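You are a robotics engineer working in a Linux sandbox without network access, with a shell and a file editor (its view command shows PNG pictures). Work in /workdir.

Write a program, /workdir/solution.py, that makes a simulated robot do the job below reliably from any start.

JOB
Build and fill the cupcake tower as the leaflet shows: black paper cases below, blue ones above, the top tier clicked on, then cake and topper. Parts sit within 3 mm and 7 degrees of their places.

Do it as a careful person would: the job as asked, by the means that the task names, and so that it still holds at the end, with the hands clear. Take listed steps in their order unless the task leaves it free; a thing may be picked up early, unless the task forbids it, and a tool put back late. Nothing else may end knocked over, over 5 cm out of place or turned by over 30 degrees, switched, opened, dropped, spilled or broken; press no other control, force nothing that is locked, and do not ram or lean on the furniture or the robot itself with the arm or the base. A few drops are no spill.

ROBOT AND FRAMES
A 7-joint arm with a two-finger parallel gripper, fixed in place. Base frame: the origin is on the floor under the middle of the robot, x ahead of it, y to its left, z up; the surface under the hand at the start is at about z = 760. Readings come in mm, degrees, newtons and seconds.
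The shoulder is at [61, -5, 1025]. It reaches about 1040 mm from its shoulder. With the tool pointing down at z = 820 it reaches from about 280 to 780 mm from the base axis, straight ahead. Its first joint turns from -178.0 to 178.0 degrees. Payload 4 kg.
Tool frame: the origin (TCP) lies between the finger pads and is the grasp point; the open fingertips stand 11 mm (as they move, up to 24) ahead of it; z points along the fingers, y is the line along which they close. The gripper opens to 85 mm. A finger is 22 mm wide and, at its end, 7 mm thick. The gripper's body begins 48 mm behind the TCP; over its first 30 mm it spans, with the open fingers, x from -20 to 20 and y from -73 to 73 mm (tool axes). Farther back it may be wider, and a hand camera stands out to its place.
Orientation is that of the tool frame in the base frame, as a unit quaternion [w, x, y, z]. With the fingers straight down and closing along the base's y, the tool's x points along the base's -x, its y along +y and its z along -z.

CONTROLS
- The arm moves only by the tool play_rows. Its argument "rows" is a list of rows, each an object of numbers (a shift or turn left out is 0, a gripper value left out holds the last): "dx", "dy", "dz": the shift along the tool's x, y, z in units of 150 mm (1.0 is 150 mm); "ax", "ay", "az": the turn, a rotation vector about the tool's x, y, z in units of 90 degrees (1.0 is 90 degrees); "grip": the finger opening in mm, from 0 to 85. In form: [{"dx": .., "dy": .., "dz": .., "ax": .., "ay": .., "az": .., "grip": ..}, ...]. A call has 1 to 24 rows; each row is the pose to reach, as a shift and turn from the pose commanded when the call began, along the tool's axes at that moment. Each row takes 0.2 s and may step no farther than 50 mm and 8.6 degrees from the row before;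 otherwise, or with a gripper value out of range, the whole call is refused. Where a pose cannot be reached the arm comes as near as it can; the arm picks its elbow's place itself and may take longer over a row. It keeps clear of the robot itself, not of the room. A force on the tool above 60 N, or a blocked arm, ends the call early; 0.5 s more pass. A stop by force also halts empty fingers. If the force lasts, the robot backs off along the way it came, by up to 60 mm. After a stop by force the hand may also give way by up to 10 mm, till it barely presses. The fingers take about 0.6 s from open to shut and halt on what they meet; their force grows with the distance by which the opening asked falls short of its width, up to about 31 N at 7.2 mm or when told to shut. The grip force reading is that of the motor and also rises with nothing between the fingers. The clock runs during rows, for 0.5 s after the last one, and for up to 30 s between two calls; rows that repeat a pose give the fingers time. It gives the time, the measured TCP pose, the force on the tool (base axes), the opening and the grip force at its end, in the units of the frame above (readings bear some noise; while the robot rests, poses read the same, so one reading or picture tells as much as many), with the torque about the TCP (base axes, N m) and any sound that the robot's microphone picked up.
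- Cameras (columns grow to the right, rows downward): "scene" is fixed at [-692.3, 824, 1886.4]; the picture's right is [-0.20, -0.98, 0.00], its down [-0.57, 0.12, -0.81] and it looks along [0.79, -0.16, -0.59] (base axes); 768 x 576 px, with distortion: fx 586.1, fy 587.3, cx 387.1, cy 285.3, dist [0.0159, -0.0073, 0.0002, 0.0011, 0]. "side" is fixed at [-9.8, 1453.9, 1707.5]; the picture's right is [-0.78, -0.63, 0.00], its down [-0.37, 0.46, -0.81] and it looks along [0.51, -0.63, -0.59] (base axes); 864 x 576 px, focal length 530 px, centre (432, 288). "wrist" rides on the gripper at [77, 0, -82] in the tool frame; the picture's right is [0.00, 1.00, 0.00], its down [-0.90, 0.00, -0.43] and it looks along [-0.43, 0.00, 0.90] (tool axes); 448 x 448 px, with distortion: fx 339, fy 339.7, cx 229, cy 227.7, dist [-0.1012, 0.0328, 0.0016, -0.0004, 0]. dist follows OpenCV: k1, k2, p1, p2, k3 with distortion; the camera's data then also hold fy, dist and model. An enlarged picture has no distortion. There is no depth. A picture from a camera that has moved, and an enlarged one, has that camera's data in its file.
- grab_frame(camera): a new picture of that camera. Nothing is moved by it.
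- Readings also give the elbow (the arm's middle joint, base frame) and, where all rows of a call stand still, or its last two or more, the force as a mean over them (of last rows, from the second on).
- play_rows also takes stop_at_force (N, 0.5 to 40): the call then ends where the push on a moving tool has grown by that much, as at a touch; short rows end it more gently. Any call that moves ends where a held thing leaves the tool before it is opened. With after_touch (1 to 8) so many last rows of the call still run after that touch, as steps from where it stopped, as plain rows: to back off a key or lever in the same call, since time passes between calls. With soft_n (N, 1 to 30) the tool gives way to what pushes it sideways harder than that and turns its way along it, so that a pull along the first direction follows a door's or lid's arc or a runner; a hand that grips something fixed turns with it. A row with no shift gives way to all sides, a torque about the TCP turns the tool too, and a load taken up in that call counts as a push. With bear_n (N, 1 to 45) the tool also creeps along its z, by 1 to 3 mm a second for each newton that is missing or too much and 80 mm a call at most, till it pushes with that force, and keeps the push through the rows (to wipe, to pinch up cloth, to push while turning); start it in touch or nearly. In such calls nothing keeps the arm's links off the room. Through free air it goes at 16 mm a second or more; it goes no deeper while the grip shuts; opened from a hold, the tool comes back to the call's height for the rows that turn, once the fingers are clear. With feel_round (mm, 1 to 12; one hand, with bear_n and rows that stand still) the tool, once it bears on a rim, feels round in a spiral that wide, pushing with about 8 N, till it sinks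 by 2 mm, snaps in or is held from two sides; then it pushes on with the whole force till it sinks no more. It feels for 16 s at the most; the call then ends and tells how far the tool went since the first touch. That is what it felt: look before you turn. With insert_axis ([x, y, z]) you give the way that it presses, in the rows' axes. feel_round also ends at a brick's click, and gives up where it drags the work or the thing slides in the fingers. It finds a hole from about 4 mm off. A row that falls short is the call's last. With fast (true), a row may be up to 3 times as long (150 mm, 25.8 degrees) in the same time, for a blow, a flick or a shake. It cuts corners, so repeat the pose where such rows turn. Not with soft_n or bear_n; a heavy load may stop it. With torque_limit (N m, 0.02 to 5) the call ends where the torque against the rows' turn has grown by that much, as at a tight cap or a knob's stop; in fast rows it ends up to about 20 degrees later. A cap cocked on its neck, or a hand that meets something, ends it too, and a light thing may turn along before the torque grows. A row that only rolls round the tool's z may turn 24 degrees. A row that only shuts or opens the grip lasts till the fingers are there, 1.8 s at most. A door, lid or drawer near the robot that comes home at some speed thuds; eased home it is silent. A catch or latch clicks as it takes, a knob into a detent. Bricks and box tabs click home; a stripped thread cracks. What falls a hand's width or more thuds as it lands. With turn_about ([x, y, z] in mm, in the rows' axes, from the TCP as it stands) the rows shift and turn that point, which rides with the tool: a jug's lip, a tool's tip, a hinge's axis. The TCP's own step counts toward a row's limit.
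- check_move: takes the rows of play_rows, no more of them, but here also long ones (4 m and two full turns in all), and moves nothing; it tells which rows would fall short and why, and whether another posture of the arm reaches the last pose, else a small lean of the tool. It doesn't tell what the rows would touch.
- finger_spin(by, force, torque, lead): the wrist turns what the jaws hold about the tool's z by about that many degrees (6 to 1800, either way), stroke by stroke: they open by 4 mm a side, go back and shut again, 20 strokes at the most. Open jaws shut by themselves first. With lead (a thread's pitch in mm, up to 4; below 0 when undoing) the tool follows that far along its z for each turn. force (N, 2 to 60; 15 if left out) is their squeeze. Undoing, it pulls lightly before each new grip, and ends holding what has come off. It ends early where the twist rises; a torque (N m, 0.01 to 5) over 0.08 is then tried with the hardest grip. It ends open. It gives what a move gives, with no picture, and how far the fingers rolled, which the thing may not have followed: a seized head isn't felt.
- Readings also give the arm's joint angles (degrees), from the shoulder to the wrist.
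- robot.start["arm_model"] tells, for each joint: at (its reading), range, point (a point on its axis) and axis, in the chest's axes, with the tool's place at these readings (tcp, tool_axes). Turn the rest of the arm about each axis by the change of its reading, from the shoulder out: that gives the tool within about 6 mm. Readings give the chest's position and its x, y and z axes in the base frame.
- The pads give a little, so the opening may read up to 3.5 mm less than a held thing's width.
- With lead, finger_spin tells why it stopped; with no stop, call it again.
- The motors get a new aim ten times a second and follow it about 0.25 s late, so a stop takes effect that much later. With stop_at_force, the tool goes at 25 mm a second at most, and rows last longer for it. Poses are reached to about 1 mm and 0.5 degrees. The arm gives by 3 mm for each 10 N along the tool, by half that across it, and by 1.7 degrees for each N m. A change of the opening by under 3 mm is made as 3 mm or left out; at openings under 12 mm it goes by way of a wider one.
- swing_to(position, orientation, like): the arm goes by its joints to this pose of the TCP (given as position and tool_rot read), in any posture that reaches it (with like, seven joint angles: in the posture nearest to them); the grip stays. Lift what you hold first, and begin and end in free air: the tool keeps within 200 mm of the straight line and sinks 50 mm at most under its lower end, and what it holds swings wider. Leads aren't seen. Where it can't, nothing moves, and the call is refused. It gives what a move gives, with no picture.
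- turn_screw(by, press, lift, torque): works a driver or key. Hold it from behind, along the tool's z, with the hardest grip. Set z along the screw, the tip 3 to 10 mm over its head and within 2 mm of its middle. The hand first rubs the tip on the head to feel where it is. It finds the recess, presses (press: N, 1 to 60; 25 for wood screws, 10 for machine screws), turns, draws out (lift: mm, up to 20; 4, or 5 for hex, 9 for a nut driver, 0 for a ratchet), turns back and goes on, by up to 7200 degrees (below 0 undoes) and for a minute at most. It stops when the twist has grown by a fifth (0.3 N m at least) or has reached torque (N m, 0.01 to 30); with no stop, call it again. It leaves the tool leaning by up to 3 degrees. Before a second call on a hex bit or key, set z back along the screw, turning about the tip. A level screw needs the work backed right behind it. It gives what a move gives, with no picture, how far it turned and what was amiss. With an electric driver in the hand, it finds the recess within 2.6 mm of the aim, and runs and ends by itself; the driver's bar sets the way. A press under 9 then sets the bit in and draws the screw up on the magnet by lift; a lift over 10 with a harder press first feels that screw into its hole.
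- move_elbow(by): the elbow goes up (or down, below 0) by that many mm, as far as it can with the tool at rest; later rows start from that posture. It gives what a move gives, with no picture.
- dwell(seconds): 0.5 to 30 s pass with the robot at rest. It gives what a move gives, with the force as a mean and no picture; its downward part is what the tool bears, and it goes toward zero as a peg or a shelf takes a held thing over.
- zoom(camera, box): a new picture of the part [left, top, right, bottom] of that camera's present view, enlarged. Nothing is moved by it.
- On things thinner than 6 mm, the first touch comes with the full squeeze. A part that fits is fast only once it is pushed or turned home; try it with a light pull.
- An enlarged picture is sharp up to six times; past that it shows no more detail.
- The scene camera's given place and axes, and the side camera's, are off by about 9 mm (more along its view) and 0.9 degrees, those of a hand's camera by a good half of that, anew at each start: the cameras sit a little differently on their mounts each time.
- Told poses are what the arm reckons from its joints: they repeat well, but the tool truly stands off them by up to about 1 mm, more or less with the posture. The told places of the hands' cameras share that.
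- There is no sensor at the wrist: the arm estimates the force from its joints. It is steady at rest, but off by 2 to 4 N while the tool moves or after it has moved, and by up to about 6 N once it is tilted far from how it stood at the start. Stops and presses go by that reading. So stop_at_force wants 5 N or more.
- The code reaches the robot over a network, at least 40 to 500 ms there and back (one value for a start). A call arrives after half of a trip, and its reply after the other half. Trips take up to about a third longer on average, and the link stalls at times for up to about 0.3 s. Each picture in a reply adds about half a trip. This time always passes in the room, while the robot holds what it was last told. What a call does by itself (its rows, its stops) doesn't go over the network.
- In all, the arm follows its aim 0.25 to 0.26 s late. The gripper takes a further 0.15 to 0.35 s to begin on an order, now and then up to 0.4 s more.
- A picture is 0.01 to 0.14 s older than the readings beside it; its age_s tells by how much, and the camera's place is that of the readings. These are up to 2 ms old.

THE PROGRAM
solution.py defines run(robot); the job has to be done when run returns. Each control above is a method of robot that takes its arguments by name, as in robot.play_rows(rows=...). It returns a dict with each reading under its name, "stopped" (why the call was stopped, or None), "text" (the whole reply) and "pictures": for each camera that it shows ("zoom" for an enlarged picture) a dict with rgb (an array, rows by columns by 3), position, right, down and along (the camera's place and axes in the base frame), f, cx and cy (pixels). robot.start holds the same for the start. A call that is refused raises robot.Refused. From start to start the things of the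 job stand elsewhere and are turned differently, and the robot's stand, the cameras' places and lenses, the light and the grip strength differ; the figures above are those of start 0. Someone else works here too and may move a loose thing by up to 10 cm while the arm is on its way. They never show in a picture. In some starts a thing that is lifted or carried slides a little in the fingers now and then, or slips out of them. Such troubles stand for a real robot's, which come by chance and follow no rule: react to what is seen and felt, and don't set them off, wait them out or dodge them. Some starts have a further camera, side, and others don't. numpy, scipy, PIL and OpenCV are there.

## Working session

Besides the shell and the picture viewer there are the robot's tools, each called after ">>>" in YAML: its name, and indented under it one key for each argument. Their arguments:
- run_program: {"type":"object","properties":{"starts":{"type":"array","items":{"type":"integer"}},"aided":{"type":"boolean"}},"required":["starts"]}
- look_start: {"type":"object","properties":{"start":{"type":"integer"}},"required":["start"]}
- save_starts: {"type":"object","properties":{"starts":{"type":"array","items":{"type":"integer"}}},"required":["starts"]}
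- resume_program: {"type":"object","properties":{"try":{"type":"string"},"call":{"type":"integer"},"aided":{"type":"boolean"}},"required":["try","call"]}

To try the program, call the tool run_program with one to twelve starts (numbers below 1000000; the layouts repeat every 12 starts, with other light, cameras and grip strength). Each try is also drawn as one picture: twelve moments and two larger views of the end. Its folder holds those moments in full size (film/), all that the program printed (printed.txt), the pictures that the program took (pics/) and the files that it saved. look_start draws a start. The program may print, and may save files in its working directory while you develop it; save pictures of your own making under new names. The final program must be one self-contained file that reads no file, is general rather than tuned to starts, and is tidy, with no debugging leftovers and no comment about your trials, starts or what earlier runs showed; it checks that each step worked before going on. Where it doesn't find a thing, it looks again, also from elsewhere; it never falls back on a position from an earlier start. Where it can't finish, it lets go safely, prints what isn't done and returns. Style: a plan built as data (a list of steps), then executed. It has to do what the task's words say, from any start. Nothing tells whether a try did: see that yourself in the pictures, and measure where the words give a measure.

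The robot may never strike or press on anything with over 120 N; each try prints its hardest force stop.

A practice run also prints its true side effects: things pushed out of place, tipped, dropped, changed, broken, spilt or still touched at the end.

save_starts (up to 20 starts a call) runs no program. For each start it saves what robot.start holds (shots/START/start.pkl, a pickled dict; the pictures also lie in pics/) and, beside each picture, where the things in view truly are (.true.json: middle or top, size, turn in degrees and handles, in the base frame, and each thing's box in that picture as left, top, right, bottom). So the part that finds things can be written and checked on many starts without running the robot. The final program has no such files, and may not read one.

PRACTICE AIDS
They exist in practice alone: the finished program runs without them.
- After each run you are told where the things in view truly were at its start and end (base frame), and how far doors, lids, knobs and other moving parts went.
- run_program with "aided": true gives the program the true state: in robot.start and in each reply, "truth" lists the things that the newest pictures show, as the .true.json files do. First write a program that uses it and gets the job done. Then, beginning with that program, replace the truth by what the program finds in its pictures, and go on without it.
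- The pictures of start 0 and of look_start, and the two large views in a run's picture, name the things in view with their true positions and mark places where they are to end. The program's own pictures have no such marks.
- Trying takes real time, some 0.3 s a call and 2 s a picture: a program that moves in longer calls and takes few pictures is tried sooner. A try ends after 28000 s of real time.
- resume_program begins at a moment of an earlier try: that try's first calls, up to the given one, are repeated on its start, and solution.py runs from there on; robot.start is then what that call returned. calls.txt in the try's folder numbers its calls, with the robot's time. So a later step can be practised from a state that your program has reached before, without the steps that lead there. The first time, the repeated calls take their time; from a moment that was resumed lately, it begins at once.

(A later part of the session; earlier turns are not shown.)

View /workdir/v/a.png

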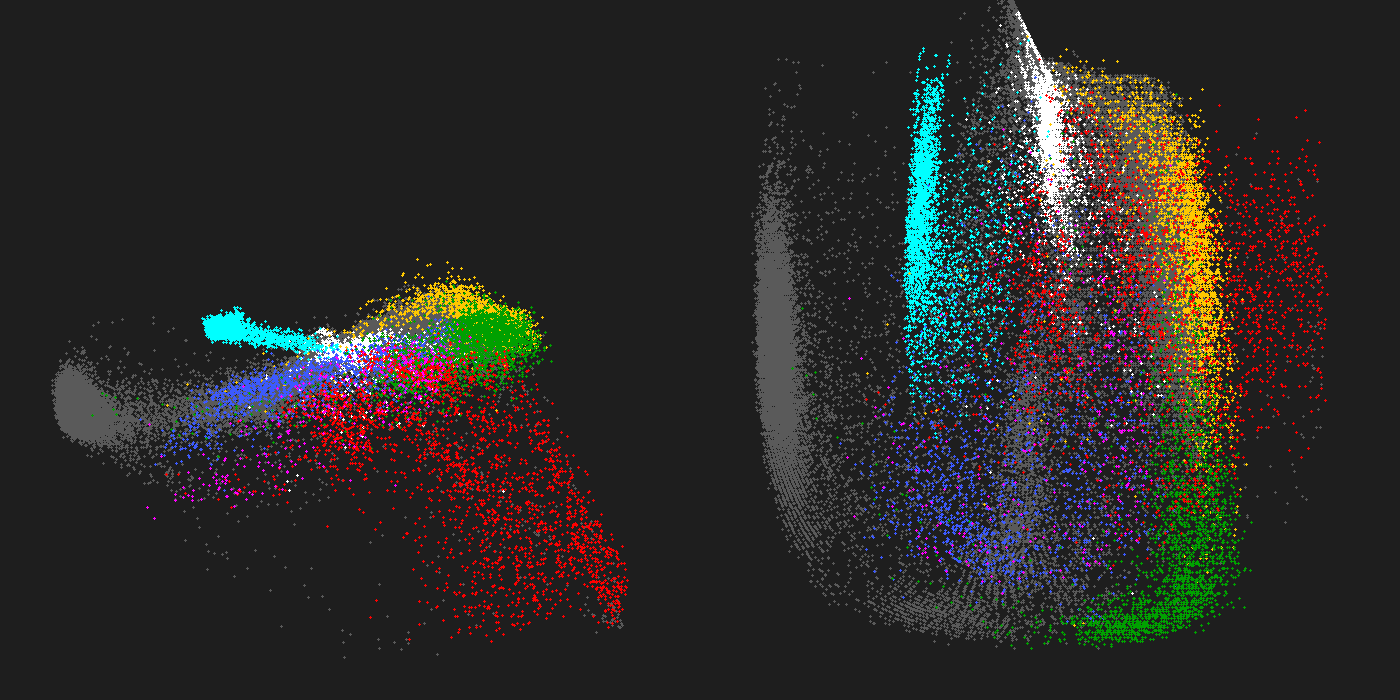

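```bash
cd /workdir && ls -la . src && wc -l src/*.py *.py
```

```text
.:
total 31604
drwxr-xr-x  8 agent agent     4096 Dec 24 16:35 .
drwxr-xr-x 22 root  root      4096 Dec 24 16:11 ..
-rw-r--r--  1 agent agent 32245265 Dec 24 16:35 cal006.pkl
-rw-r--r--  1 agent agent     1718 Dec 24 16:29 dev.py
-rw-r--r--  1 agent agent      972 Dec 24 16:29 exp1.py
-rw-r--r--  1 agent agent     3142 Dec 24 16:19 explib.py
-rw-r--r--  1 agent agent      840 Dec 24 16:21 lg.py
-rw-r--r--  1 agent agent      256 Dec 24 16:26 m0.npy
-rw-r--r--  1 agent agent     2056 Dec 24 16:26 m2.py
-rw-r--r--  1 agent agent     4614 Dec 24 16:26 measure.py
-rw-r--r--  1 agent agent      560 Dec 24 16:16 mont.py
-rw-r--r--  1 agent agent     2180 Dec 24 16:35 o1.py
-rw-r--r--  1 agent agent     1016 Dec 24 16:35 off.py
drwxr-xr-x  2 agent agent     4096 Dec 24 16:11 pics
drwxr-xr-x 19 agent agent     4096 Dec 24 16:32 runs
drwxr-xr-x 14 agent agent     4096 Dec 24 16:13 shots
-rw-r--r--  1 agent agent    30516 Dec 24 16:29 solution.py
drwxr-xr-x  2 agent agent     4096 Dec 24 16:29 src
drwxr-xr-x  3 agent agent     4096 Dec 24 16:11 start0
drwxr-xr-x  2 agent agent     4096 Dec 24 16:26 v

src:
total 44
drwxr-xr-x 2 agent agent  4096 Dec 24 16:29 .
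drwxr-xr-x 8 agent agent  4096 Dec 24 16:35 ..
-rw-r--r-- 1 agent agent  1848 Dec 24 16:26 a_geom.py
-rw-r--r-- 1 agent agent  3961 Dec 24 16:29 b_shape.py
-rw-r--r-- 1 agent agent  3902 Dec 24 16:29 c_kinds.py
-rw-r--r-- 1 agent agent  5197 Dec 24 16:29 d_view.py
-rw-r--r-- 1 agent agent  2778 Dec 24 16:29 e_fit.py
-rw-r--r-- 1 agent agent 10140 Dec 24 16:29 g_arm.py
   84 src/a_geom.py
   73 src/b_shape.py
   87 src/c_kinds.py
   99 src/d_view.py
   57 src/e_fit.py
  212 src/g_arm.py
   27 dev.py
   18 exp1.py
   51 explib.py
   15 lg.py
   17 m2.py
   71 measure.py
   10 mont.py
   36 o1.py
   19 off.py
  657 solution.py
 1533 total
```

```bash
cd /workdir && cat src/a_geom.py src/b_shape.py src/c_kinds.py
```

```text
import itertools
from dataclasses import dataclass, field

import cv2
import numpy as np
from scipy.ndimage import gaussian_filter1d, map_coordinates
from scipy.optimize import least_squares
from scipy.spatial.transform import Rotation

# ---------------------------------------------------------------- poses (4 x 4; mm, degrees)

X, Y, Z = np.eye(3)


def pose(at=(0, 0, 0), turn=(0, 0, 0)):
    """A pose from a place and a rotation vector."""
    T = np.eye(4)
    T[:3, :3] = Rotation.from_rotvec(np.asarray(turn, float), degrees=True).as_matrix()
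    T[:3, 3] = at
    return T


def spin(angle):
    return pose(turn=Z * angle)


def placed(T, at):
    """The orientation of T at another place."""
    T = T.copy()
    T[:3, 3] = at
    return T


def raised(T, height):
    return placed(T, T[:3, 3] + Z * height)


def inv(T):
    return np.linalg.inv(T)


def apply(T, points):
    return np.asarray(points, float) @ T[:3, :3].T + T[:3, 3]


def turn_of(T):
    return Rotation.from_matrix(T[:3, :3]).as_rotvec(degrees=True)


def norm(v):
    return np.linalg.norm(v, axis=-1)


def unit(v):
    return v / np.maximum(norm(v), 1e-9)[..., None]


def angle_between(a, b):
    return np.degrees(np.arctan2(norm(np.cross(a, b)), np.sum(a * b, axis=-1)))


def tilt_of(T):
    return angle_between(T[:3, 2], Z)


def bearing(v):
    return np.degrees(np.arctan2(v[1], v[0]))


def heading(angle):
    angle = np.radians(angle)
    return np.stack([np.cos(angle), np.sin(angle), np.zeros_like(angle)], -1)


def wrap(angle, period=360.0):
    return (angle + period / 2) % period - period / 2


def aligned(T, axis):
    """T turned the shortest way, in place, so that its z lies along the axis."""
    turn = unit(np.cross(T[:3, 2], axis) + 1e-9 * T[:3, 0]) * angle_between(T[:3, 2], axis)
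    return placed(pose(turn=turn) @ T, T[:3, 3])


# ---------------------------------------------------------------- shapes

WHITE, RED, SKY, NAVY, BLACK, TAN, FLORAL, SHADE, BACKGROUND, UNKNOWN = range(10)
PAINT = np.array([(225, 220, 215), (205, 35, 35), (130, 180, 210), (25, 30, 75), (35, 30, 35), (235, 195, 125),
                  (70, 115, 185), (150, 145, 140), (110, 120, 125), (0, 0, 0)], float)


class Lathe:
    """A turned surface: corners (radius, height, colour of the stretch that follows), about the z of a frame."""

    def __init__(self, corners, frame=np.eye(4), holes=(), stripes=0):
        corners = np.array(corners, float)
        self.corners, self.colours = corners[:, :2], corners[:-1, 2].astype(int)
        self.frame, self.into = frame, inv(frame)
        self.holes, self.stripes = holes, stripes

    def cast(self, eye, rays):
        """Distance to the first hit of each ray, and the colour there."""
        o, d = apply(self.into, eye), (rays @ self.into[:3, :3].T)[:, None, :]
        start, step = self.corners[:-1], np.diff(self.corners, axis=0)
        nr, nz = unit(step)[:, 1], -unit(step)[:, 0]
        level = nr * start[:, 0] + nz * start[:, 1]
        rest = level - nz * o[2]
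        a = nr ** 2 * (d[..., 0] ** 2 + d[..., 1] ** 2) - (nz * d[..., 2]) ** 2
        b = nr ** 2 * (o[0] * d[..., 0] + o[1] * d[..., 1]) + rest * nz * d[..., 2]
        c = nr ** 2 * (o[0] ** 2 + o[1] ** 2) - rest ** 2
        root = np.sqrt(np.maximum(b * b - a * c, 0))
        t = np.stack([-b - root, -b + root]) / np.where(np.abs(a) < 1e-12, 1e-12, a)
        x, y, z = (o[k] + t * d[..., k] for k in range(3))
        r = np.hypot(x, y)
        share = ((r - start[:, 0]) * step[:, 0] + (z - start[:, 1]) * step[:, 1]) / norm(step) ** 2
        hit = (t > 0) & (share >= 0) & (share <= 1) & (np.abs(nr * r + nz * z - level) < 1e-2)
        for hx, hy, radius in self.holes:
            hit &= np.hypot(x - hx, y - hy) > radius
        t = np.where(hit, t, np.inf).min(axis=0)
        depth, colour = t.min(axis=1), self.colours[t.argmin(axis=1)]
        if self.stripes:
            p = o + np.where(np.isfinite(depth), depth, 0)[:, None] * d[:, 0]
            sector = np.floor(np.arctan2(p[:, 1], p[:, 0]) * self.stripes / np.pi)
            colour = np.where(sector % 2 == 1, RED, colour)
        return depth, colour

    def edges(self, eye, spacing):
        """Where edges may show from the eye: rows of (place along the profile, azimuth, runs round the axis)."""
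        o, rows = apply(self.into, eye), []
        for i, (r, z) in enumerate(self.corners):
            count = int(min(2 * np.pi * r / spacing, 120))
            rows += [(i, 2 * np.pi * k / count, 1) for k in range(count)]
        for i, (start, step) in enumerate(zip(self.corners, np.diff(self.corners, axis=0))):
            if abs(step[1]) > 1e-6:
                reach = (start[0] + step[0] / step[1] * (o[2] - start[1])) / max(np.hypot(o[0], o[1]), 1e-6)
                count = int(round(norm(step) / spacing)) * (abs(reach) < 1)
                rows += [(i + (k + .5) / count, np.arctan2(o[1], o[0]) + side * np.arccos(reach), 0)
                         for k in range(count) for side in (-1, 1)]
            if self.stripes:
                rows += [(i + .5, k * np.pi / self.stripes, 0) for k in range(2 * self.stripes)]
        return np.array(rows).reshape(-1, 3)

    def points(self, along, azimuth):
        r, z = (np.interp(along, np.arange(len(self.corners)), column) for column in self.corners.T)
        return apply(self.frame, np.stack([r * np.cos(azimuth), r * np.sin(azimuth), z], -1))


def cast(lathes, T, eye, rays):
    """First hits of rays on a shape that stands at T."""
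    depth, colour = np.full(len(rays), np.inf), np.full(len(rays), BACKGROUND)
    eye, rays = apply(inv(T), eye), rays @ T[:3, :3]
    for lathe in lathes:
        d, c = lathe.cast(eye, rays)
        depth, colour = np.minimum(d, depth), np.where(d < depth, c, colour)
    return depth, colour


# ---------------------------------------------------------------- the parts (origin under the middle, z up)

WELL_RADIUS, WELL_DEPTH, PEG_SIDE, PEG_HEIGHT = 19.4, 5.0, 14.0, 12.0


@dataclass(eq=False)
class Kind:
    name: str
    lathes: list            # how it looks
    solids: list            # the room it takes: cylinders (radius, from height, to height)
    hold: float = 0.0       # height at which it is gripped
    width: float = 0.0      # its width there
    dip: float = 0.0        # how far the fingertips reach past that height
    soft: bool = False
    lying: tuple = ()       # on its side: (tilt, height of the origin)

    @property
    def height(self):
        return max(top for _, _, top in self.solids)

    @property
    def size(self):
        return np.hypot(max(radius for radius, _, _ in self.solids), self.height / 2)


@dataclass(eq=False)
class Thing:
    kind: Kind
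    pose: np.ndarray
    seated: bool = False

    @property
    def middle(self):
        return apply(self.pose, Z * self.kind.height / 2)


def wells(count, radius, first):
    return [radius * heading(first + 360 / count * k) for k in range(count)]


def square_peg(height):
    return [(10, height, UNKNOWN), (10, height + PEG_HEIGHT, UNKNOWN), (0, height + PEG_HEIGHT, UNKNOWN)]


def plate(radius, low, high):
    return [(0, low, SHADE), (radius, low, RED), (radius, high, RED), (radius - .45, high, WHITE)]


def tier(radius, top, hub, places):
    body = plate(radius, top - 10, top) + [(16.5, top, UNKNOWN), (16.5, hub, UNKNOWN)] + square_peg(hub)
    well = [(0, top - WELL_DEPTH, SKY), (WELL_RADIUS, top - WELL_DEPTH, SHADE), (WELL_RADIUS, top, SHADE)]
    return [Lathe(body, holes=[(x, y, WELL_RADIUS) for x, y, _ in places])] + [Lathe(well, pose(p)) for p in places]


def pillar(name, band, peg):
    body = [(0, 0, SHADE), (16, 0, WHITE), (16, 16, WHITE), (13.5, 20.5, WHITE), (13.5, 26.1, band),
            (13.5, 42.1, WHITE), (13.5, 51.8, WHITE), (16, 56, WHITE), (16, 62.2, WHITE)]
    return Kind(name, [Lathe(body + peg)], [(16, 0, 62), (10, 62, peg[-1][1])], 59, 32, 19, lying=(90, 16))


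def cupcake(name, case, icing):
    body = [(0, 0, case), (17.8, 0, case), (22.6, 29.3, icing), (22.9, 31, icing), (20.5, 36, icing),
            (17, 40, UNKNOWN), (21, 47, UNKNOWN), (19, 56, UNKNOWN), (0, 58, UNKNOWN)]
    return Kind(name, [Lathe(body)], [(23, 0, 40), (19, 40, 55)], 30, 45.5, 16, soft=True, lying=(81, 17.5))


def life_ring():
    tube = [(14 + 4.2 * x, 4.2 * y, WHITE) for x, y, _ in heading(np.arange(15, 376, 30))]
    stick = [(0, 0, UNKNOWN), (1.7, 0, UNKNOWN), (1.7, 18, WHITE), (1.7, 33, WHITE)]
    return [Lathe(tube, pose(Z * 50, X * 90), stripes=4), Lathe(stick)]


BOTTOM_WELLS, MIDDLE_WELLS = wells(6, 76.1, 0), wells(4, 52.1, 45)
BOTTOM = Kind("bottom tier", tier(104.65, 28, 36, BOTTOM_WELLS), [(105, 0, 28), (16, 28, 36), (10, 36, 48)])
MIDDLE = Kind("middle tier", tier(78.6, 10, 24, MIDDLE_WELLS), [(79, 0, 10), (16, 10, 24), (10, 24, 36)], 19, 32, 6)
TOP = Kind("top tier", [Lathe(plate(42.5, 12, 20) + [(6, 20, WHITE), (6, 38.5, WHITE), (4.5, 40, WHITE), (0, 40, WHITE)])],
           [(16, 0, 12), (43, 12, 20), (6, 20, 40)], 30, 12, 8)
RED_PILLAR = pillar("red banded pillar", RED, square_peg(62.2))
BLUE_PILLAR = pillar("blue banded pillar", NAVY, [(6.6, 62.2, WHITE), (6.6, 69, WHITE), (4.6, 71.2, WHITE), (0, 71.2, WHITE)])
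CHOCOLATE = cupcake("cupcake in a black case", BLACK, TAN)
VANILLA = cupcake("cupcake in a blue case", FLORAL, WHITE)
CAKE = Kind("cake", [Lathe([(0, 0, UNKNOWN), (29.3, 0, UNKNOWN), (29.3, 5.5, UNKNOWN), (27.55, 5.5, WHITE), (27.55, 39, WHITE),
                            (26, 42.5, WHITE), (23, 44, WHITE), (2.55, 44, BLACK), (0, 44, BLACK)])],
            [(28.5, 0, 44)], 26, 55, 16, soft=True, lying=(90, 27.5))
TOPPER = Kind("topper", life_ring(), [(2, 0, 32), (18, 32, 68)], 52, 8, 14, lying=(94, 1.7))
```

```bash
cd /workdir && cat src/d_view.py src/e_fit.py src/g_arm.py
```

```text
# ---------------------------------------------------------------- pictures

class View:
    """An enlarged (so undistorted) picture with its camera."""

    def __init__(self, picture, mount=np.eye(4), hidden=()):
        self.told = np.eye(4)
        axes = np.array([picture[k] for k in ("right", "down", "along")], float).T
        self.told[:3, :3], self.told[:3, 3] = Rotation.from_matrix(axes).as_matrix(), picture["position"]
        self.camera = self.told @ mount
        self.f, self.centre = picture["f"], np.array([picture["cx"], picture["cy"]]) - PIXEL_SHIFT
        self.rgb = np.ascontiguousarray(picture["rgb"])
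        self.open = np.zeros(self.rgb.shape[:2], np.uint8)
        self.open[3:-3, 3:-3] = 1
        for corners in hidden:
            cv2.fillConvexPoly(self.open, cv2.convexHull(np.int32(np.clip(self.project(corners), -2e4, 2e4))), 0)

    @property
    def eye(self):
        return self.camera[:3, 3]

    def project(self, points, camera=None):
        p = apply(inv(self.camera if camera is None else camera), points)
        return self.centre + self.f * p[..., :2] / np.maximum(p[..., 2:], 1.0)

    def rays(self, pixels):
        d = (pixels - self.centre) / self.f
        return unit(np.concatenate([d, np.ones_like(d[..., :1])], -1)) @ self.camera[:3, :3].T

    def index(self, pixels):
        h, w = self.open.shape
        return np.clip(pixels[..., 1] + .5, 0, h - 1).astype(int), np.clip(pixels[..., 0] + .5, 0, w - 1).astype(int)

    def shows(self, pixels):
        return self.open[self.index(pixels)] > 0

    def colours(self, pixels):
        where = [pixels[..., 1], pixels[..., 0]]
        return np.stack([map_coordinates(self.rgb[..., k], where, np.float32, order=1, mode="nearest")
                         for k in range(3)], -1)


PIXEL_SHIFT = 0.0


def trace(view, lathes, T, others, pixels):
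    """What the model shows at the pixels: distance to the shape, and colour; UNKNOWN where others are in front."""
    rays = view.rays(pixels)
    depth, colour = cast(lathes, T, view.eye, rays)
    own = np.isfinite(depth)
    nearest = depth
    for other in others:
        d, c = cast(other.kind.lathes, other.pose, view.eye, rays)
        colour, own = np.where(d < nearest, c, colour), own & (d >= nearest)
        nearest = np.minimum(d, nearest)
    return nearest, np.where(view.shows(pixels), colour, UNKNOWN), own


def outline(view, lathes, T, others=(), spacing=2.0):
    """The edges that a shape at T should show: points on the shape, pixels, normals, colour steps."""
    eye = apply(inv(T), view.eye)
    rows = [lathe.edges(eye, spacing) for lathe in lathes]
    points = np.vstack([lathe.points(e[:, 0], e[:, 1]) for lathe, e in zip(lathes, rows)])
    onward = np.vstack([lathe.points(e[:, 0] + .01 * (1 - e[:, 2]), e[:, 1] + .01 * e[:, 2])
                        for lathe, e in zip(lathes, rows)])
    pixels = view.project(apply(T, points))
    normals = unit(view.project(apply(T, onward)) - pixels)[:, ::-1] * [1, -1]
    distance = norm(points - eye)
    scale = (view.f / distance)[:, None]
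    keep = view.shows(pixels) & (trace(view, lathes, T, others, pixels)[0] > distance - 1.5)
    points, pixels, normals, scale = points[keep], pixels[keep], normals[keep], scale[keep]
    (a, far_a), (b, far_b) = ([trace(view, lathes, T, others, pixels + side * gap * scale * normals)[1]
                               for gap in (.06, .8)] for side in (1, -1))
    near_step, far_step = PAINT[a] - PAINT[b], PAINT[far_a] - PAINT[far_b]
    step = (near_step + far_step) / 2
    good = (np.max([a, b, far_a, far_b], axis=0) < UNKNOWN) & (np.minimum(norm(near_step), norm(far_step)) > 70)
    good &= angle_between(near_step, far_step) < 42
    labels = np.vstack([np.c_[np.full(len(e), i), e[:, :2]] for i, e in enumerate(rows)])[keep][good]
    return points[good], pixels[good], normals[good], unit(step[good]), scale[good, 0], labels


def find_edges(view, pixels, normals, steps, scale, reach):
    """Searches across each expected edge; gives the offset (pixels) and the strength of the best step in colour."""
    half = max(reach * np.median(scale), 2.5)
    pitch = max(half / 16, .5)
    offsets = np.arange(-int(half / pitch) - 6, int(half / pitch) + 7) * pitch
    along = normals[:, ::-1] * [1, -1] * np.maximum(.5 * scale, 1)[:, None]
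    lines = pixels[:, None] + offsets[:, None] * normals[:, None]
    profile = sum(view.colours(lines + k * along[:, None]) for k in (-1, 0, 1)) / 3
    width = max(1.0, 1.5 * pitch) / pitch
    slope = gaussian_filter1d(np.einsum("nkc,nc->nk", profile, steps), width, order=1, mode="nearest") * width * 2.5
    peaks = (slope >= np.roll(slope, 1, 1)) & (slope >= np.roll(slope, -1, 1)) & (np.abs(offsets) <= half)
    rated = np.where(peaks & view.shows(lines), np.minimum(slope, 90 + .2 * slope), 0) * np.exp(-(offsets / half) ** 2)
    best, n = np.clip(rated.argmax(axis=1), 1, len(offsets) - 2), np.arange(len(pixels))
    low, mid, high = slope[n, best - 1], slope[n, best], slope[n, best + 1]
    shift = np.clip(.5 * (high - low) / np.maximum(2 * mid - low - high, 1e-6), -1, 1)
    return offsets[best] + shift * pitch, np.where(rated[n, best] > 0, mid, 0)


def nudged(T, frame, change):
    """T shifted and turned by six numbers along the axes, and about the origin, of a frame."""
    return frame @ pose(change[:3], change[3:6]) @ inv(frame) @ T


def fit(views, lathes, T, frame, slack, reaches, others=(), mount=None):
    """Moves a shape until its edges meet those in the views.

    slack: how far each of the six numbers of the change is expected to go. With a mount, the camera's place
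    on the hand is fitted too. Gives the pose, the share of the expected edges that were met, and the mount.
    """
    slack = np.r_[slack, [8, 8, 12, 1, 1, 1] if mount is not None else []]
    free, change, met = slack > 0, np.zeros(len(slack)), 0.0

    def spread(values):
        full = np.zeros(len(slack))
        full[free] = values * slack[free]
        return full

    def camera(view, change):
        return view.camera if mount is None else view.told @ mount @ pose(change[6:9], change[9:])

    for reach in reaches:
        matches = []
        for view in views:
            view.camera = camera(view, change)
            points, pixels, normals, steps, scale, _ = outline(view, lathes, nudged(T, frame, change), others,
                                                               max(1.5, reach * .6))
            if len(points):
                offset, strength = find_edges(view, pixels, normals, steps, scale, reach)
                matches.append((view, points, pixels + offset[:, None] * normals, normals, scale, strength > 16))
        if sum(m[-1].sum() for m in matches) < 8:
            return nudged(T, frame, change), 0.0, mount
        seen = np.concatenate([m[-1] for m in matches])

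        def misses(values):
            change = spread(values)
            S = nudged(T, frame, change)
            return np.concatenate([np.sum((view.project(apply(S, points), camera(view, change)) - found) * normals, 1) / scale
                                   for view, points, found, normals, scale, _ in matches])

        values, noise = change[free] / slack[free], max(reach / 4, .2)
        for _ in range(5):
            miss = misses(values)
            J = np.stack([(misses(values + 1e-3 * e) - miss) * 1e3 for e in np.eye(len(values))], 1)
            weight = seen / (1 + (miss / noise) ** 2) / (3 * noise) ** 2
            values = values - np.linalg.solve(J.T * weight @ J + np.eye(len(values)), J.T * weight @ miss + values)
        change = spread(values)
        tolerance = np.concatenate([.45 + .6 / m[4] for m in matches])
        met = np.mean(seen & (np.abs(misses(values)) < tolerance))
    if mount is not None:
        for view in views:
            view.camera = camera(view, change)
        mount = mount @ pose(change[6:9], change[9:])
    return nudged(T, frame, change), met, mount


# ---------------------------------------------------------------- the hand, and room for it

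DOWN = pose(turn=Y * 180)
LENS = np.array([[0, -.903, -.43, 77], [1, 0, 0, 0], [0, -.43, .903, -82], [0, 0, 0, 1]])
WIDE = 85.0


def tip_reach(opening):
    """How far the fingertips stand ahead of the TCP."""
    return np.sqrt(57.15 ** 2 - (opening / 2 - 5.6) ** 2) - 33.0


def finger_corners(opening):
    """Corner points of the two fingers in the tool frame."""
    tip = tip_reach(opening)
    return [np.array([(x * half, side * (opening / 2 + y), tip + z) for x in (-1, 1)
                      for half, y, z in ((12, -1, 1), (12, 8.5, 1), (13, 17, -38), (13, -1, -42))]) for side in (-1, 1)]


def hand_balls(opening):
    """Balls (x, y, z, radius) that fill the fingers, the gripper, its camera and the wrist."""
    tip, half = tip_reach(opening), opening / 2
    finger = [(x, half + 4, tip - back, 4.3) for x in (-7.5, 0, 7.5) for back in (3.5, 11)]
    finger += [(x, half + 6, tip - back, 6.5) for x in (-5.5, 5.5) for back in (20, 31)]
    finger += [(0, half + 12, tip - 48, 16), (0, half + 13, tip - 68, 19), (0, half + 8, -80, 20), (0, 18, -72, 22),
               (62, 28, -140, 26)]
    body = [(0, 0, -108, 42), (86, 0, -98, 23), (60, 0, -118, 18), (-44, 0, -108, 29)]
    body += [(0, 0, -z, 48) for z in (150, 195, 240, 280, 315)]
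    return np.array(body + [(x, side * y, z, r) for x, y, z, r in finger for side in (-1, 1)])


def load_balls(kind, T):
    """Points (as balls) over a held part that sits at T in the tool frame."""
    points = [r * heading(a) + Z * z for radius, low, high in kind.solids for r in np.arange(radius, 0, -22)
              for a in np.linspace(0, 360, max(6, int(r / 3)), endpoint=False) for z in (low, (low + high) / 2, high)]
    return np.c_[apply(T, points), np.zeros(len(points))]


def outside(*gaps):
    """Distance to a body from the distances to its square-set faces."""
    gaps = np.stack(gaps)
    return np.sqrt(np.sum(np.maximum(gaps, 0) ** 2, 0)) + np.minimum(gaps.max(0), 0)


@dataclass
class Room:
    """What is known to stand about. The table's frame lies at the leaflet's foot: x to the right, y away."""
    level: float = 760.0
    table: np.ndarray = None
    things: list = field(default_factory=list)

    def clearance(self, poses, balls, ignore=()):
        """The least distance between the balls and anything else, for each pose of the tool."""
        poses = np.asarray(poses)
        p = np.einsum("nij,bj->nbi", poses[:, :3, :3], balls[:, :3]) + poses[:, None, :3, 3]
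        gap = p[..., 2] - self.level
        if self.table is not None:
            x, y, z = np.moveaxis(apply(inv(self.table), p), -1, 0)
            lean = np.radians(LEAFLET_LEAN)
            gap = np.minimum(gap, outside(z * np.sin(lean) - y * np.cos(lean), np.abs(x) - LEAFLET_WIDTH / 2,
                                          z - LEAFLET_HEIGHT * np.cos(lean)))
            for start, height in BACKDROP:
                gap = np.minimum(gap, outside(start - y, z - height))
        for thing in self.things:
            if thing not in ignore:
                q = apply(inv(thing.pose), p)
                r = np.hypot(q[..., 0], q[..., 1])
                for radius, low, high in thing.kind.solids:
                    gap = np.minimum(gap, outside(r - radius, np.abs(q[..., 2] - (low + high) / 2) - (high - low) / 2))
        return (gap - balls[:, 3]).min(axis=1)


LEAFLET_WIDTH, LEAFLET_HEIGHT, LEAFLET_LEAN = 360.0, 270.0, 28.0
BACKDROP = [(70, 110), (220, 260), (330, 700)]      # the decorations behind: (from this far back, this high)


def lean_and_yaw(T):
    """Splits a tool orientation into a yaw of the upright tool, and a lean about a level axis."""
    upright = aligned(T, -Z)
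    return turn_of(T @ inv(upright)), bearing(-upright[:3, 0])


def tool(at, yaw, lean=(0, 0, 0)):
    """The tool pointing down with its camera looking toward the yaw, then leant."""
    return placed(pose(turn=lean) @ spin(yaw) @ DOWN, at)


def between(A, B, whole_turns=0, step=20.0):
    """Poses from A (left out) to B; turning and shifting go together."""
    (lean_a, yaw_a), (lean_b, yaw_b) = lean_and_yaw(A), lean_and_yaw(B)
    turn, shift = wrap(yaw_b - yaw_a) + 360 * whole_turns, B[:3, 3] - A[:3, 3]
    count = int(np.ceil(max(norm(shift) / step, (1.2 * abs(turn) + norm(lean_b - lean_a)) / 7.5, 1e-6)))
    return [tool(A[:3, 3] + shift * s, yaw_a + turn * s, lean_a + (lean_b - lean_a) * s)
            for s in np.arange(1, count + 1) / count]


class Trouble(Exception):
    """A step has gone wrong; the scene has to be looked at again."""


class Arm:
    """Moves the tool, and knows what it can reach."""

    def __init__(self, robot, room):
        self.robot, self.room, self.load = robot, room, None
        model = robot.start["arm_model"]
        joints = np.array(model["point"])
        self.shoulder = np.array(robot.start["chest position"]) + [*joints[0, :2], joints[1, 2]]
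        self.upper, self.fore = norm(joints[3] - joints[1]), norm(joints[5] - joints[3])
        self.hand = norm(np.array(model["tcp"]) - joints[5])
        self.read(robot.start)

    def read(self, reply):
        w, x, y, z = reply["tool_rot"]
        self.reply, self.opening = reply, min(reply["opening"], WIDE)
        self.pose = pose(reply["position"], Rotation.from_quat([x, y, z, w]).as_rotvec(degrees=True))
        return reply

    def posture(self, poses):
        """With the elbow up: the wrist's distance from the shoulder, and the last three joints' angles."""
        poses = np.asarray(poses)
        wrist = poses[:, :3, 3] - self.hand * poses[:, :3, 2] - self.shoulder
        span = norm(wrist)
        corner = np.arccos(np.clip((self.fore ** 2 + span ** 2 - self.upper ** 2) / (2 * self.fore * span), -1, 1))
        forearm = Rotation.from_euler("ZY", np.c_[np.arctan2(wrist[:, 1], wrist[:, 0]), np.arccos(wrist[:, 2] / span) + corner])
        R = forearm.inv().as_matrix() @ poses[:, :3, :3]
        return (span, -np.degrees(np.arctan2(R[:, 1, 2], R[:, 0, 2])), np.degrees(np.arccos(np.clip(R[:, 2, 2], -1, 1))),
                -np.degrees(np.arctan2(-R[:, 2, 1], R[:, 2, 0])))

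    def ease(self, poses, angles=None):
        """How far each pose is from the arm's limits (mm or degrees); below 0 it is out of reach."""
        span, twist, bend, roll = angles or self.posture(poses)
        return np.min([self.upper + self.fore - 3 - span, (span - 275) / 3, 150 - np.abs(twist), bend - 18, 114 - bend,
                       162 - np.abs(roll)], axis=0)

    def can_follow(self, poses):
        span, twist, bend, roll = self.posture([self.pose, *poses])
        roll = np.unwrap(roll, period=360)
        roll -= 360 * np.round((roll[0] - self.reply["joint angles"][6]) / 360)
        ease = self.ease(None, (span, np.unwrap(twist, period=360), bend, roll))
        return ease.min() >= min(ease[0] - 3, -1.5)

    def balls(self, opening=None):
        balls = hand_balls(self.opening if opening is None else opening)
        return balls if self.load is None else np.vstack([balls, load_balls(self.load.kind, self.load.pose)])

    def within_reach(self, T):
        """T, drawn in toward the shoulder as far as that is needed."""
        wrist = T[:3, 3] - self.hand * T[:3, 2] - self.shoulder
        most = np.sqrt(max((self.upper + self.fore - 12) ** 2 - wrist[2] ** 2, 1))
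        return placed(T, T[:3, 3] - unit(wrist * [1, 1, 0]) * max(norm(wrist[:2]) - most, 0))

    def route(self, goal):
        """The lowest clear way to the goal, as legs of poses; None if there is none."""
        start, balls = self.pose, self.balls()
        margin = min(14, *(self.room.clearance([start, goal], balls) - 1))
        top = max(start[2, 3], goal[2, 3])
        for height in (None, *(top + np.arange(0, 330, 25))):
            over = [] if height is None else [self.within_reach(raised(T, height - T[2, 3])) for T in (start, goal)]
            for turns in (0, 1, -1):
                stops = [start, *over, goal]
                legs = [between(A, B, turns * (i == len(over) // 2), 20 if self.load else 32)
                        for i, (A, B) in enumerate(zip(stops, stops[1:]))]
                poses = [T for leg in legs for T in leg]
                if self.can_follow(poses) and self.room.clearance(poses, balls).min() >= margin:
                    return [leg for leg, A, B in zip(legs, stops, stops[1:]) if len(leg) > 1 or np.abs(A - B).max() > .01]
        return None

    def rows(self, poses, grip=None):
        rows = []
        for T in poses:
            step = inv(self.pose) @ T
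            rows.append(dict(zip(("dx", "dy", "dz", "ax", "ay", "az"), np.r_[step[:3, 3] / 150, turn_of(step) / 90].tolist())))
            if grip is not None:
                rows[-1]["grip"] = float(grip)
        return rows

    def play(self, poses, grip=None, **options):
        """Plays the poses; gives why that was stopped, or None."""
        for i in range(0, len(poses), 22):
            reply = self.read(self.robot.play_rows(rows=self.rows(poses[i:i + 22], grip), **options))
            if reply["stopped"]:
                return reply["stopped"]
            if norm(self.pose[:3, 3] - poses[i:i + 22][-1][:3, 3]) > 12 and "bear_n" not in options:
                return "fell short"
        return None

    def slide(self, goal, step=12.0, **options):
        """A straight move."""
        return self.play(between(self.pose, goal, step=step), **options)

    def settle(self, goal):
        """Takes out what error is left after a move."""
        for _ in range(3):
            error = inv(self.pose) @ goal
            if norm(error[:3, 3]) < .2 and norm(turn_of(error)) < .15:
                break
            self.slide(goal)

    def travel(self, goal):
        legs = self.route(goal)
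        if legs is None:
            raise Trouble("no clear way for the arm")
        for leg in legs:
            stopped = self.play(leg)
            if stopped:
                raise Trouble("the arm was stopped on its way: " + stopped)

    def grip(self, opening):
        self.play([self.pose] * 2, opening)
```

```bash
cd /workdir && cat dev.py exp1.py off.py o1.py lg.py
```

```text
# ---- development helpers (not part of the final program)
import pickle, time as _time
_LOG=[]
def P(*a):
    with open('log.txt','a') as f: f.write(' '.join(str(x) for x in a)+'\n')
class Spy:
    """logs every call and keeps the pictures"""
    def __init__(s,robot): s._r=robot; s.start=robot.start; s.Refused=robot.Refused; s.state=robot.start; s.truth=robot.start.get('truth'); s.n=0
    def __getattr__(s,name):
        def call(**kw):
            r=getattr(s._r,name)(**kw); s.n+=1
            if r.get('truth'): s.truth=r['truth']
            if 'position' in r:
                s.state=r
                extra=[l for l in r['text'].split('\n') if l.split(':')[0] not in ('clock','position','tool_rot','ft_force','ft_torque','opening','grip_force','joint angles','elbow','chest position','chest axes') and not l.startswith('joints allow')]
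                o={k:v for k,v in kw.items() if k!='rows'}
                g=kw['rows'][-1].get('grip') if 'rows' in kw else None
                P('  #%d'%s.n,name[:4],len(kw.get('rows',[])),'g=%.1f'%g if g is not None else '',o or '',r['clock'],r['position'],'j',[int(round(x)) for x in r['joint angles']],'F',r['ft_force'],'o',r['opening'],r['grip_force'],r['stopped'] or '',extra or '')
            elif r['pictures']:
                pic=list(r['pictures'].values())[0]
                _LOG.append(dict(n=s.n,tag=TAG[0],pic=pic,state={k:v for k,v in s.state.items() if k not in('pictures','truth','arm_model')},truth=r.get('truth')))
                P('  #%d'%s.n,'pic',len(_LOG)-1,TAG[0],kw.get('box'))
            else: P('  #%d'%s.n,name,r['text'][:200])
            return r
        return call
    def save(s): pickle.dump(_LOG,open('log.pkl','wb'))
TAG=['']
def run(robot):
    robot=Spy(robot); room=Room(); arm=Arm(robot,room)
    T={t['name']:t for t in robot.start['truth']}
    B=np.array(T['bottom tier']['centre'])*[1,1,0]+Z*760
    yaw=T['middle tier']['yaw']; az=bearing(B-arm.shoulder)
    F=pose(B,Z*yaw)
    try:
        def shot(tag): TAG[0]=tag; robot.zoom(camera='wrist',box=[0,0,448,448])
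        def aim(target,dist,yaw,pitch):
            R=tool((0,0,0),yaw,heading(yaw-90)*pitch); C=R@LENS
            return placed(R,target-dist*C[:3,2]-C[:3,3])
        for dy,pitch,dist in ((-70,0,400),(-90,15,340),(-140,-20,330),(-180,-25,330),(-220,-10,330),(-270,10,340)):
            G=arm.within_reach(aim(B+Z*28,dist,az+dy,pitch)); arm.travel(G); shot('cal')
        for side in (1,-1):
            for u in (-200,0,200,370):
                arm.travel(arm.within_reach(tool(apply(F,[-side*(u+40),-50,310]),yaw+90+side*90))); shot('survey')
    except Trouble as e: P('TROUBLE',e); print('TROUBLE',e)
    robot.save()
import glob,os
exec(''.join(open(f).read() for f in sorted(glob.glob('/workdir/src/*.py'))))
import pickle,sys,time
from lg import mont
NAMES={'bottom tier':BOTTOM,'middle tier':MIDDLE,'mini chocolate cupcake':CHOCOLATE,'mini vanilla cupcake':VANILLA,'red banded pillar':RED_PILLAR,'blue banded pillar':BLUE_PILLAR,'little iced cake':CAKE,'life ring topper':TOPPER}
def tool_of(l):
    w,x,y,z=l['state']['tool_rot']; return pose(l['state']['position'],Rotation.from_quat([x,y,z,w]).as_rotvec(degrees=True))
def view_of(l,mount=np.eye(4)):
    return View(l['pic'],mount,[apply(tool_of(l),c) for c in finger_corners(l['state']['opening'])])
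def truth_of(L):
    T={}
    for l in L:
        for t in l['truth'] or []: T[(t['name'],tuple(np.round(np.array(t['centre'])/20)))]=t
    return list(T.values())
def draw(view,things,m=None):
    m=view.rgb.copy() if m is None else m
    for t in things:
        for p in outline(view,t.kind.lathes,t.pose,spacing=2)[1]: m[int(p[1]+.5),int(p[0]+.5)]=(0,255,0)
    return m
from off import *
S={}
for st in range(12,24):
    L=pickle.load(open(f'runs/006_start{st}/log.pkl','rb')); V=[view_of(l) for l in L]; TT=truth_of(L)
    b=[t for t in TT if t['name']=='bottom tier'][0]
    T=pose([*b['centre'][:2],760],Z*b['yaw']); t0=time.time()
    T,met,mount=fit(V[:6],BOTTOM.lathes,T,T,[10,10,10,0,0,5],(14,8,4,2,1.2),mount=np.eye(4))
    print(st,(T[:3,3]-[*b['centre'][:2],760]).round(1),round(bearing(T[:3,0])-b['yaw'],1),'met %.2f'%met,mount[:3,3].round(1),turn_of(mount).round(2),'%.1fs'%(time.time()-t0))
    for v in V: v.camera=v.told@mount
    th=[Thing(BOTTOM,T)]
    for t in TT:
        if t['name']!='bottom tier' and t['tilt']<2: th.append(Thing(NAMES[t['name']],pose([*t['centre'][:2],t['foot_top_z'][0]],Z*t['yaw'])))
    S[st]=(mount,[(k.kind.name,k.pose) for k in th])
    px=np.stack(np.meshgrid(np.arange(4,444,4.),np.arange(4,444,4.)),-1).reshape(-1,2)
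    D=[]
    for v in V[6:]:
        dep=np.full(len(px),np.inf); col=np.full(len(px),BACKGROUND)
        for k in th:
            w=norm(px-v.project(k.middle))<v.f*k.kind.size/norm(k.middle-v.eye)*1.3
            if w.any():
                d,c=cast(k.kind.lathes,k.pose,v.eye,v.rays(px[w])); i=np.where(w)[0][d<dep[w]]; col[i]=c[d<dep[w]]; dep[i]=d[d<dep[w]]
        ok=v.shows(px); blur=cv2.GaussianBlur(v.rgb,(0,0),1.0)
        D.append(np.c_[blur[v.index(px)],col][ok])
    S[st]+=(np.vstack(D),)
pickle.dump(S,open('cal006.pkl','wb'))
im=np.zeros((700,1400,3),np.uint8)+30
C={WHITE:(255,255,255),RED:(255,0,0),SKY:(0,255,255),NAVY:(255,0,255),BLACK:(0,160,0),TAN:(255,200,0),FLORAL:(60,90,255),BACKGROUND:(90,90,90)}
for c in (BACKGROUND,WHITE,SKY,TAN,FLORAL,BLACK,RED,NAVY):
    for st in S:
        D=S[st][2]; w=np.median(D[D[:,3]==WHITE,:3],0)
        if c==WHITE: print(st,w)
        d=D[D[:,3]==c,:3]; d=d[np.random.permutation(len(d))[:(4000 if c==BACKGROUND else 250)]]/(w/w.max())+12
        a=(d[:,0]-d[:,2])/d.max(1); b=(d[:,1]-(d[:,0]+d[:,2])/2)/d.max(1); i=d.max(1)
        for x,y,z in zip(a,b,i):
            cv2.circle(im,(int(350+x*340),int(350-y*700)),1,C[c],-1); cv2.circle(im,(int(1050+x*340),int(690-z*2.3)),1,C[c],-1)
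cv2.imwrite('v/a.png',im[:,:,::-1])
import pickle,sys,cv2,numpy as np
def mont(ims,n,w,out,labels=None):
    o=[]
    for i,m in enumerate(ims):
        s=w/max(m.shape[:2]); m=cv2.resize(m,None,fx=s,fy=s,interpolation=cv2.INTER_CUBIC if s>1 else cv2.INTER_AREA)
        if labels: cv2.putText(m,str(labels[i]),(4,16),0,.5,(0,255,0),1)
        o.append(m)
    H=max(m.shape[0] for m in o)
    o=[cv2.copyMakeBorder(m,0,H-m.shape[0],0,w-m.shape[1],0) for m in o]
    while len(o)%n: o.append(o[0]*0)
    cv2.imwrite(out,np.vstack([np.hstack(o[i:i+n]) for i in range(0,len(o),n)])[:,:,::-1])
if __name__=='__main__':
    L=pickle.load(open(sys.argv[1],'rb')); tags=sys.argv[5:]
    S=[(i,l) for i,l in enumerate(L) if l['tag'] in tags]
    mont([np.ascontiguousarray(l['pic']['rgb']) for i,l in S],int(sys.argv[3]),int(sys.argv[4]),sys.argv[2],[f"{i} {l['tag']}" for i,l in S])
```

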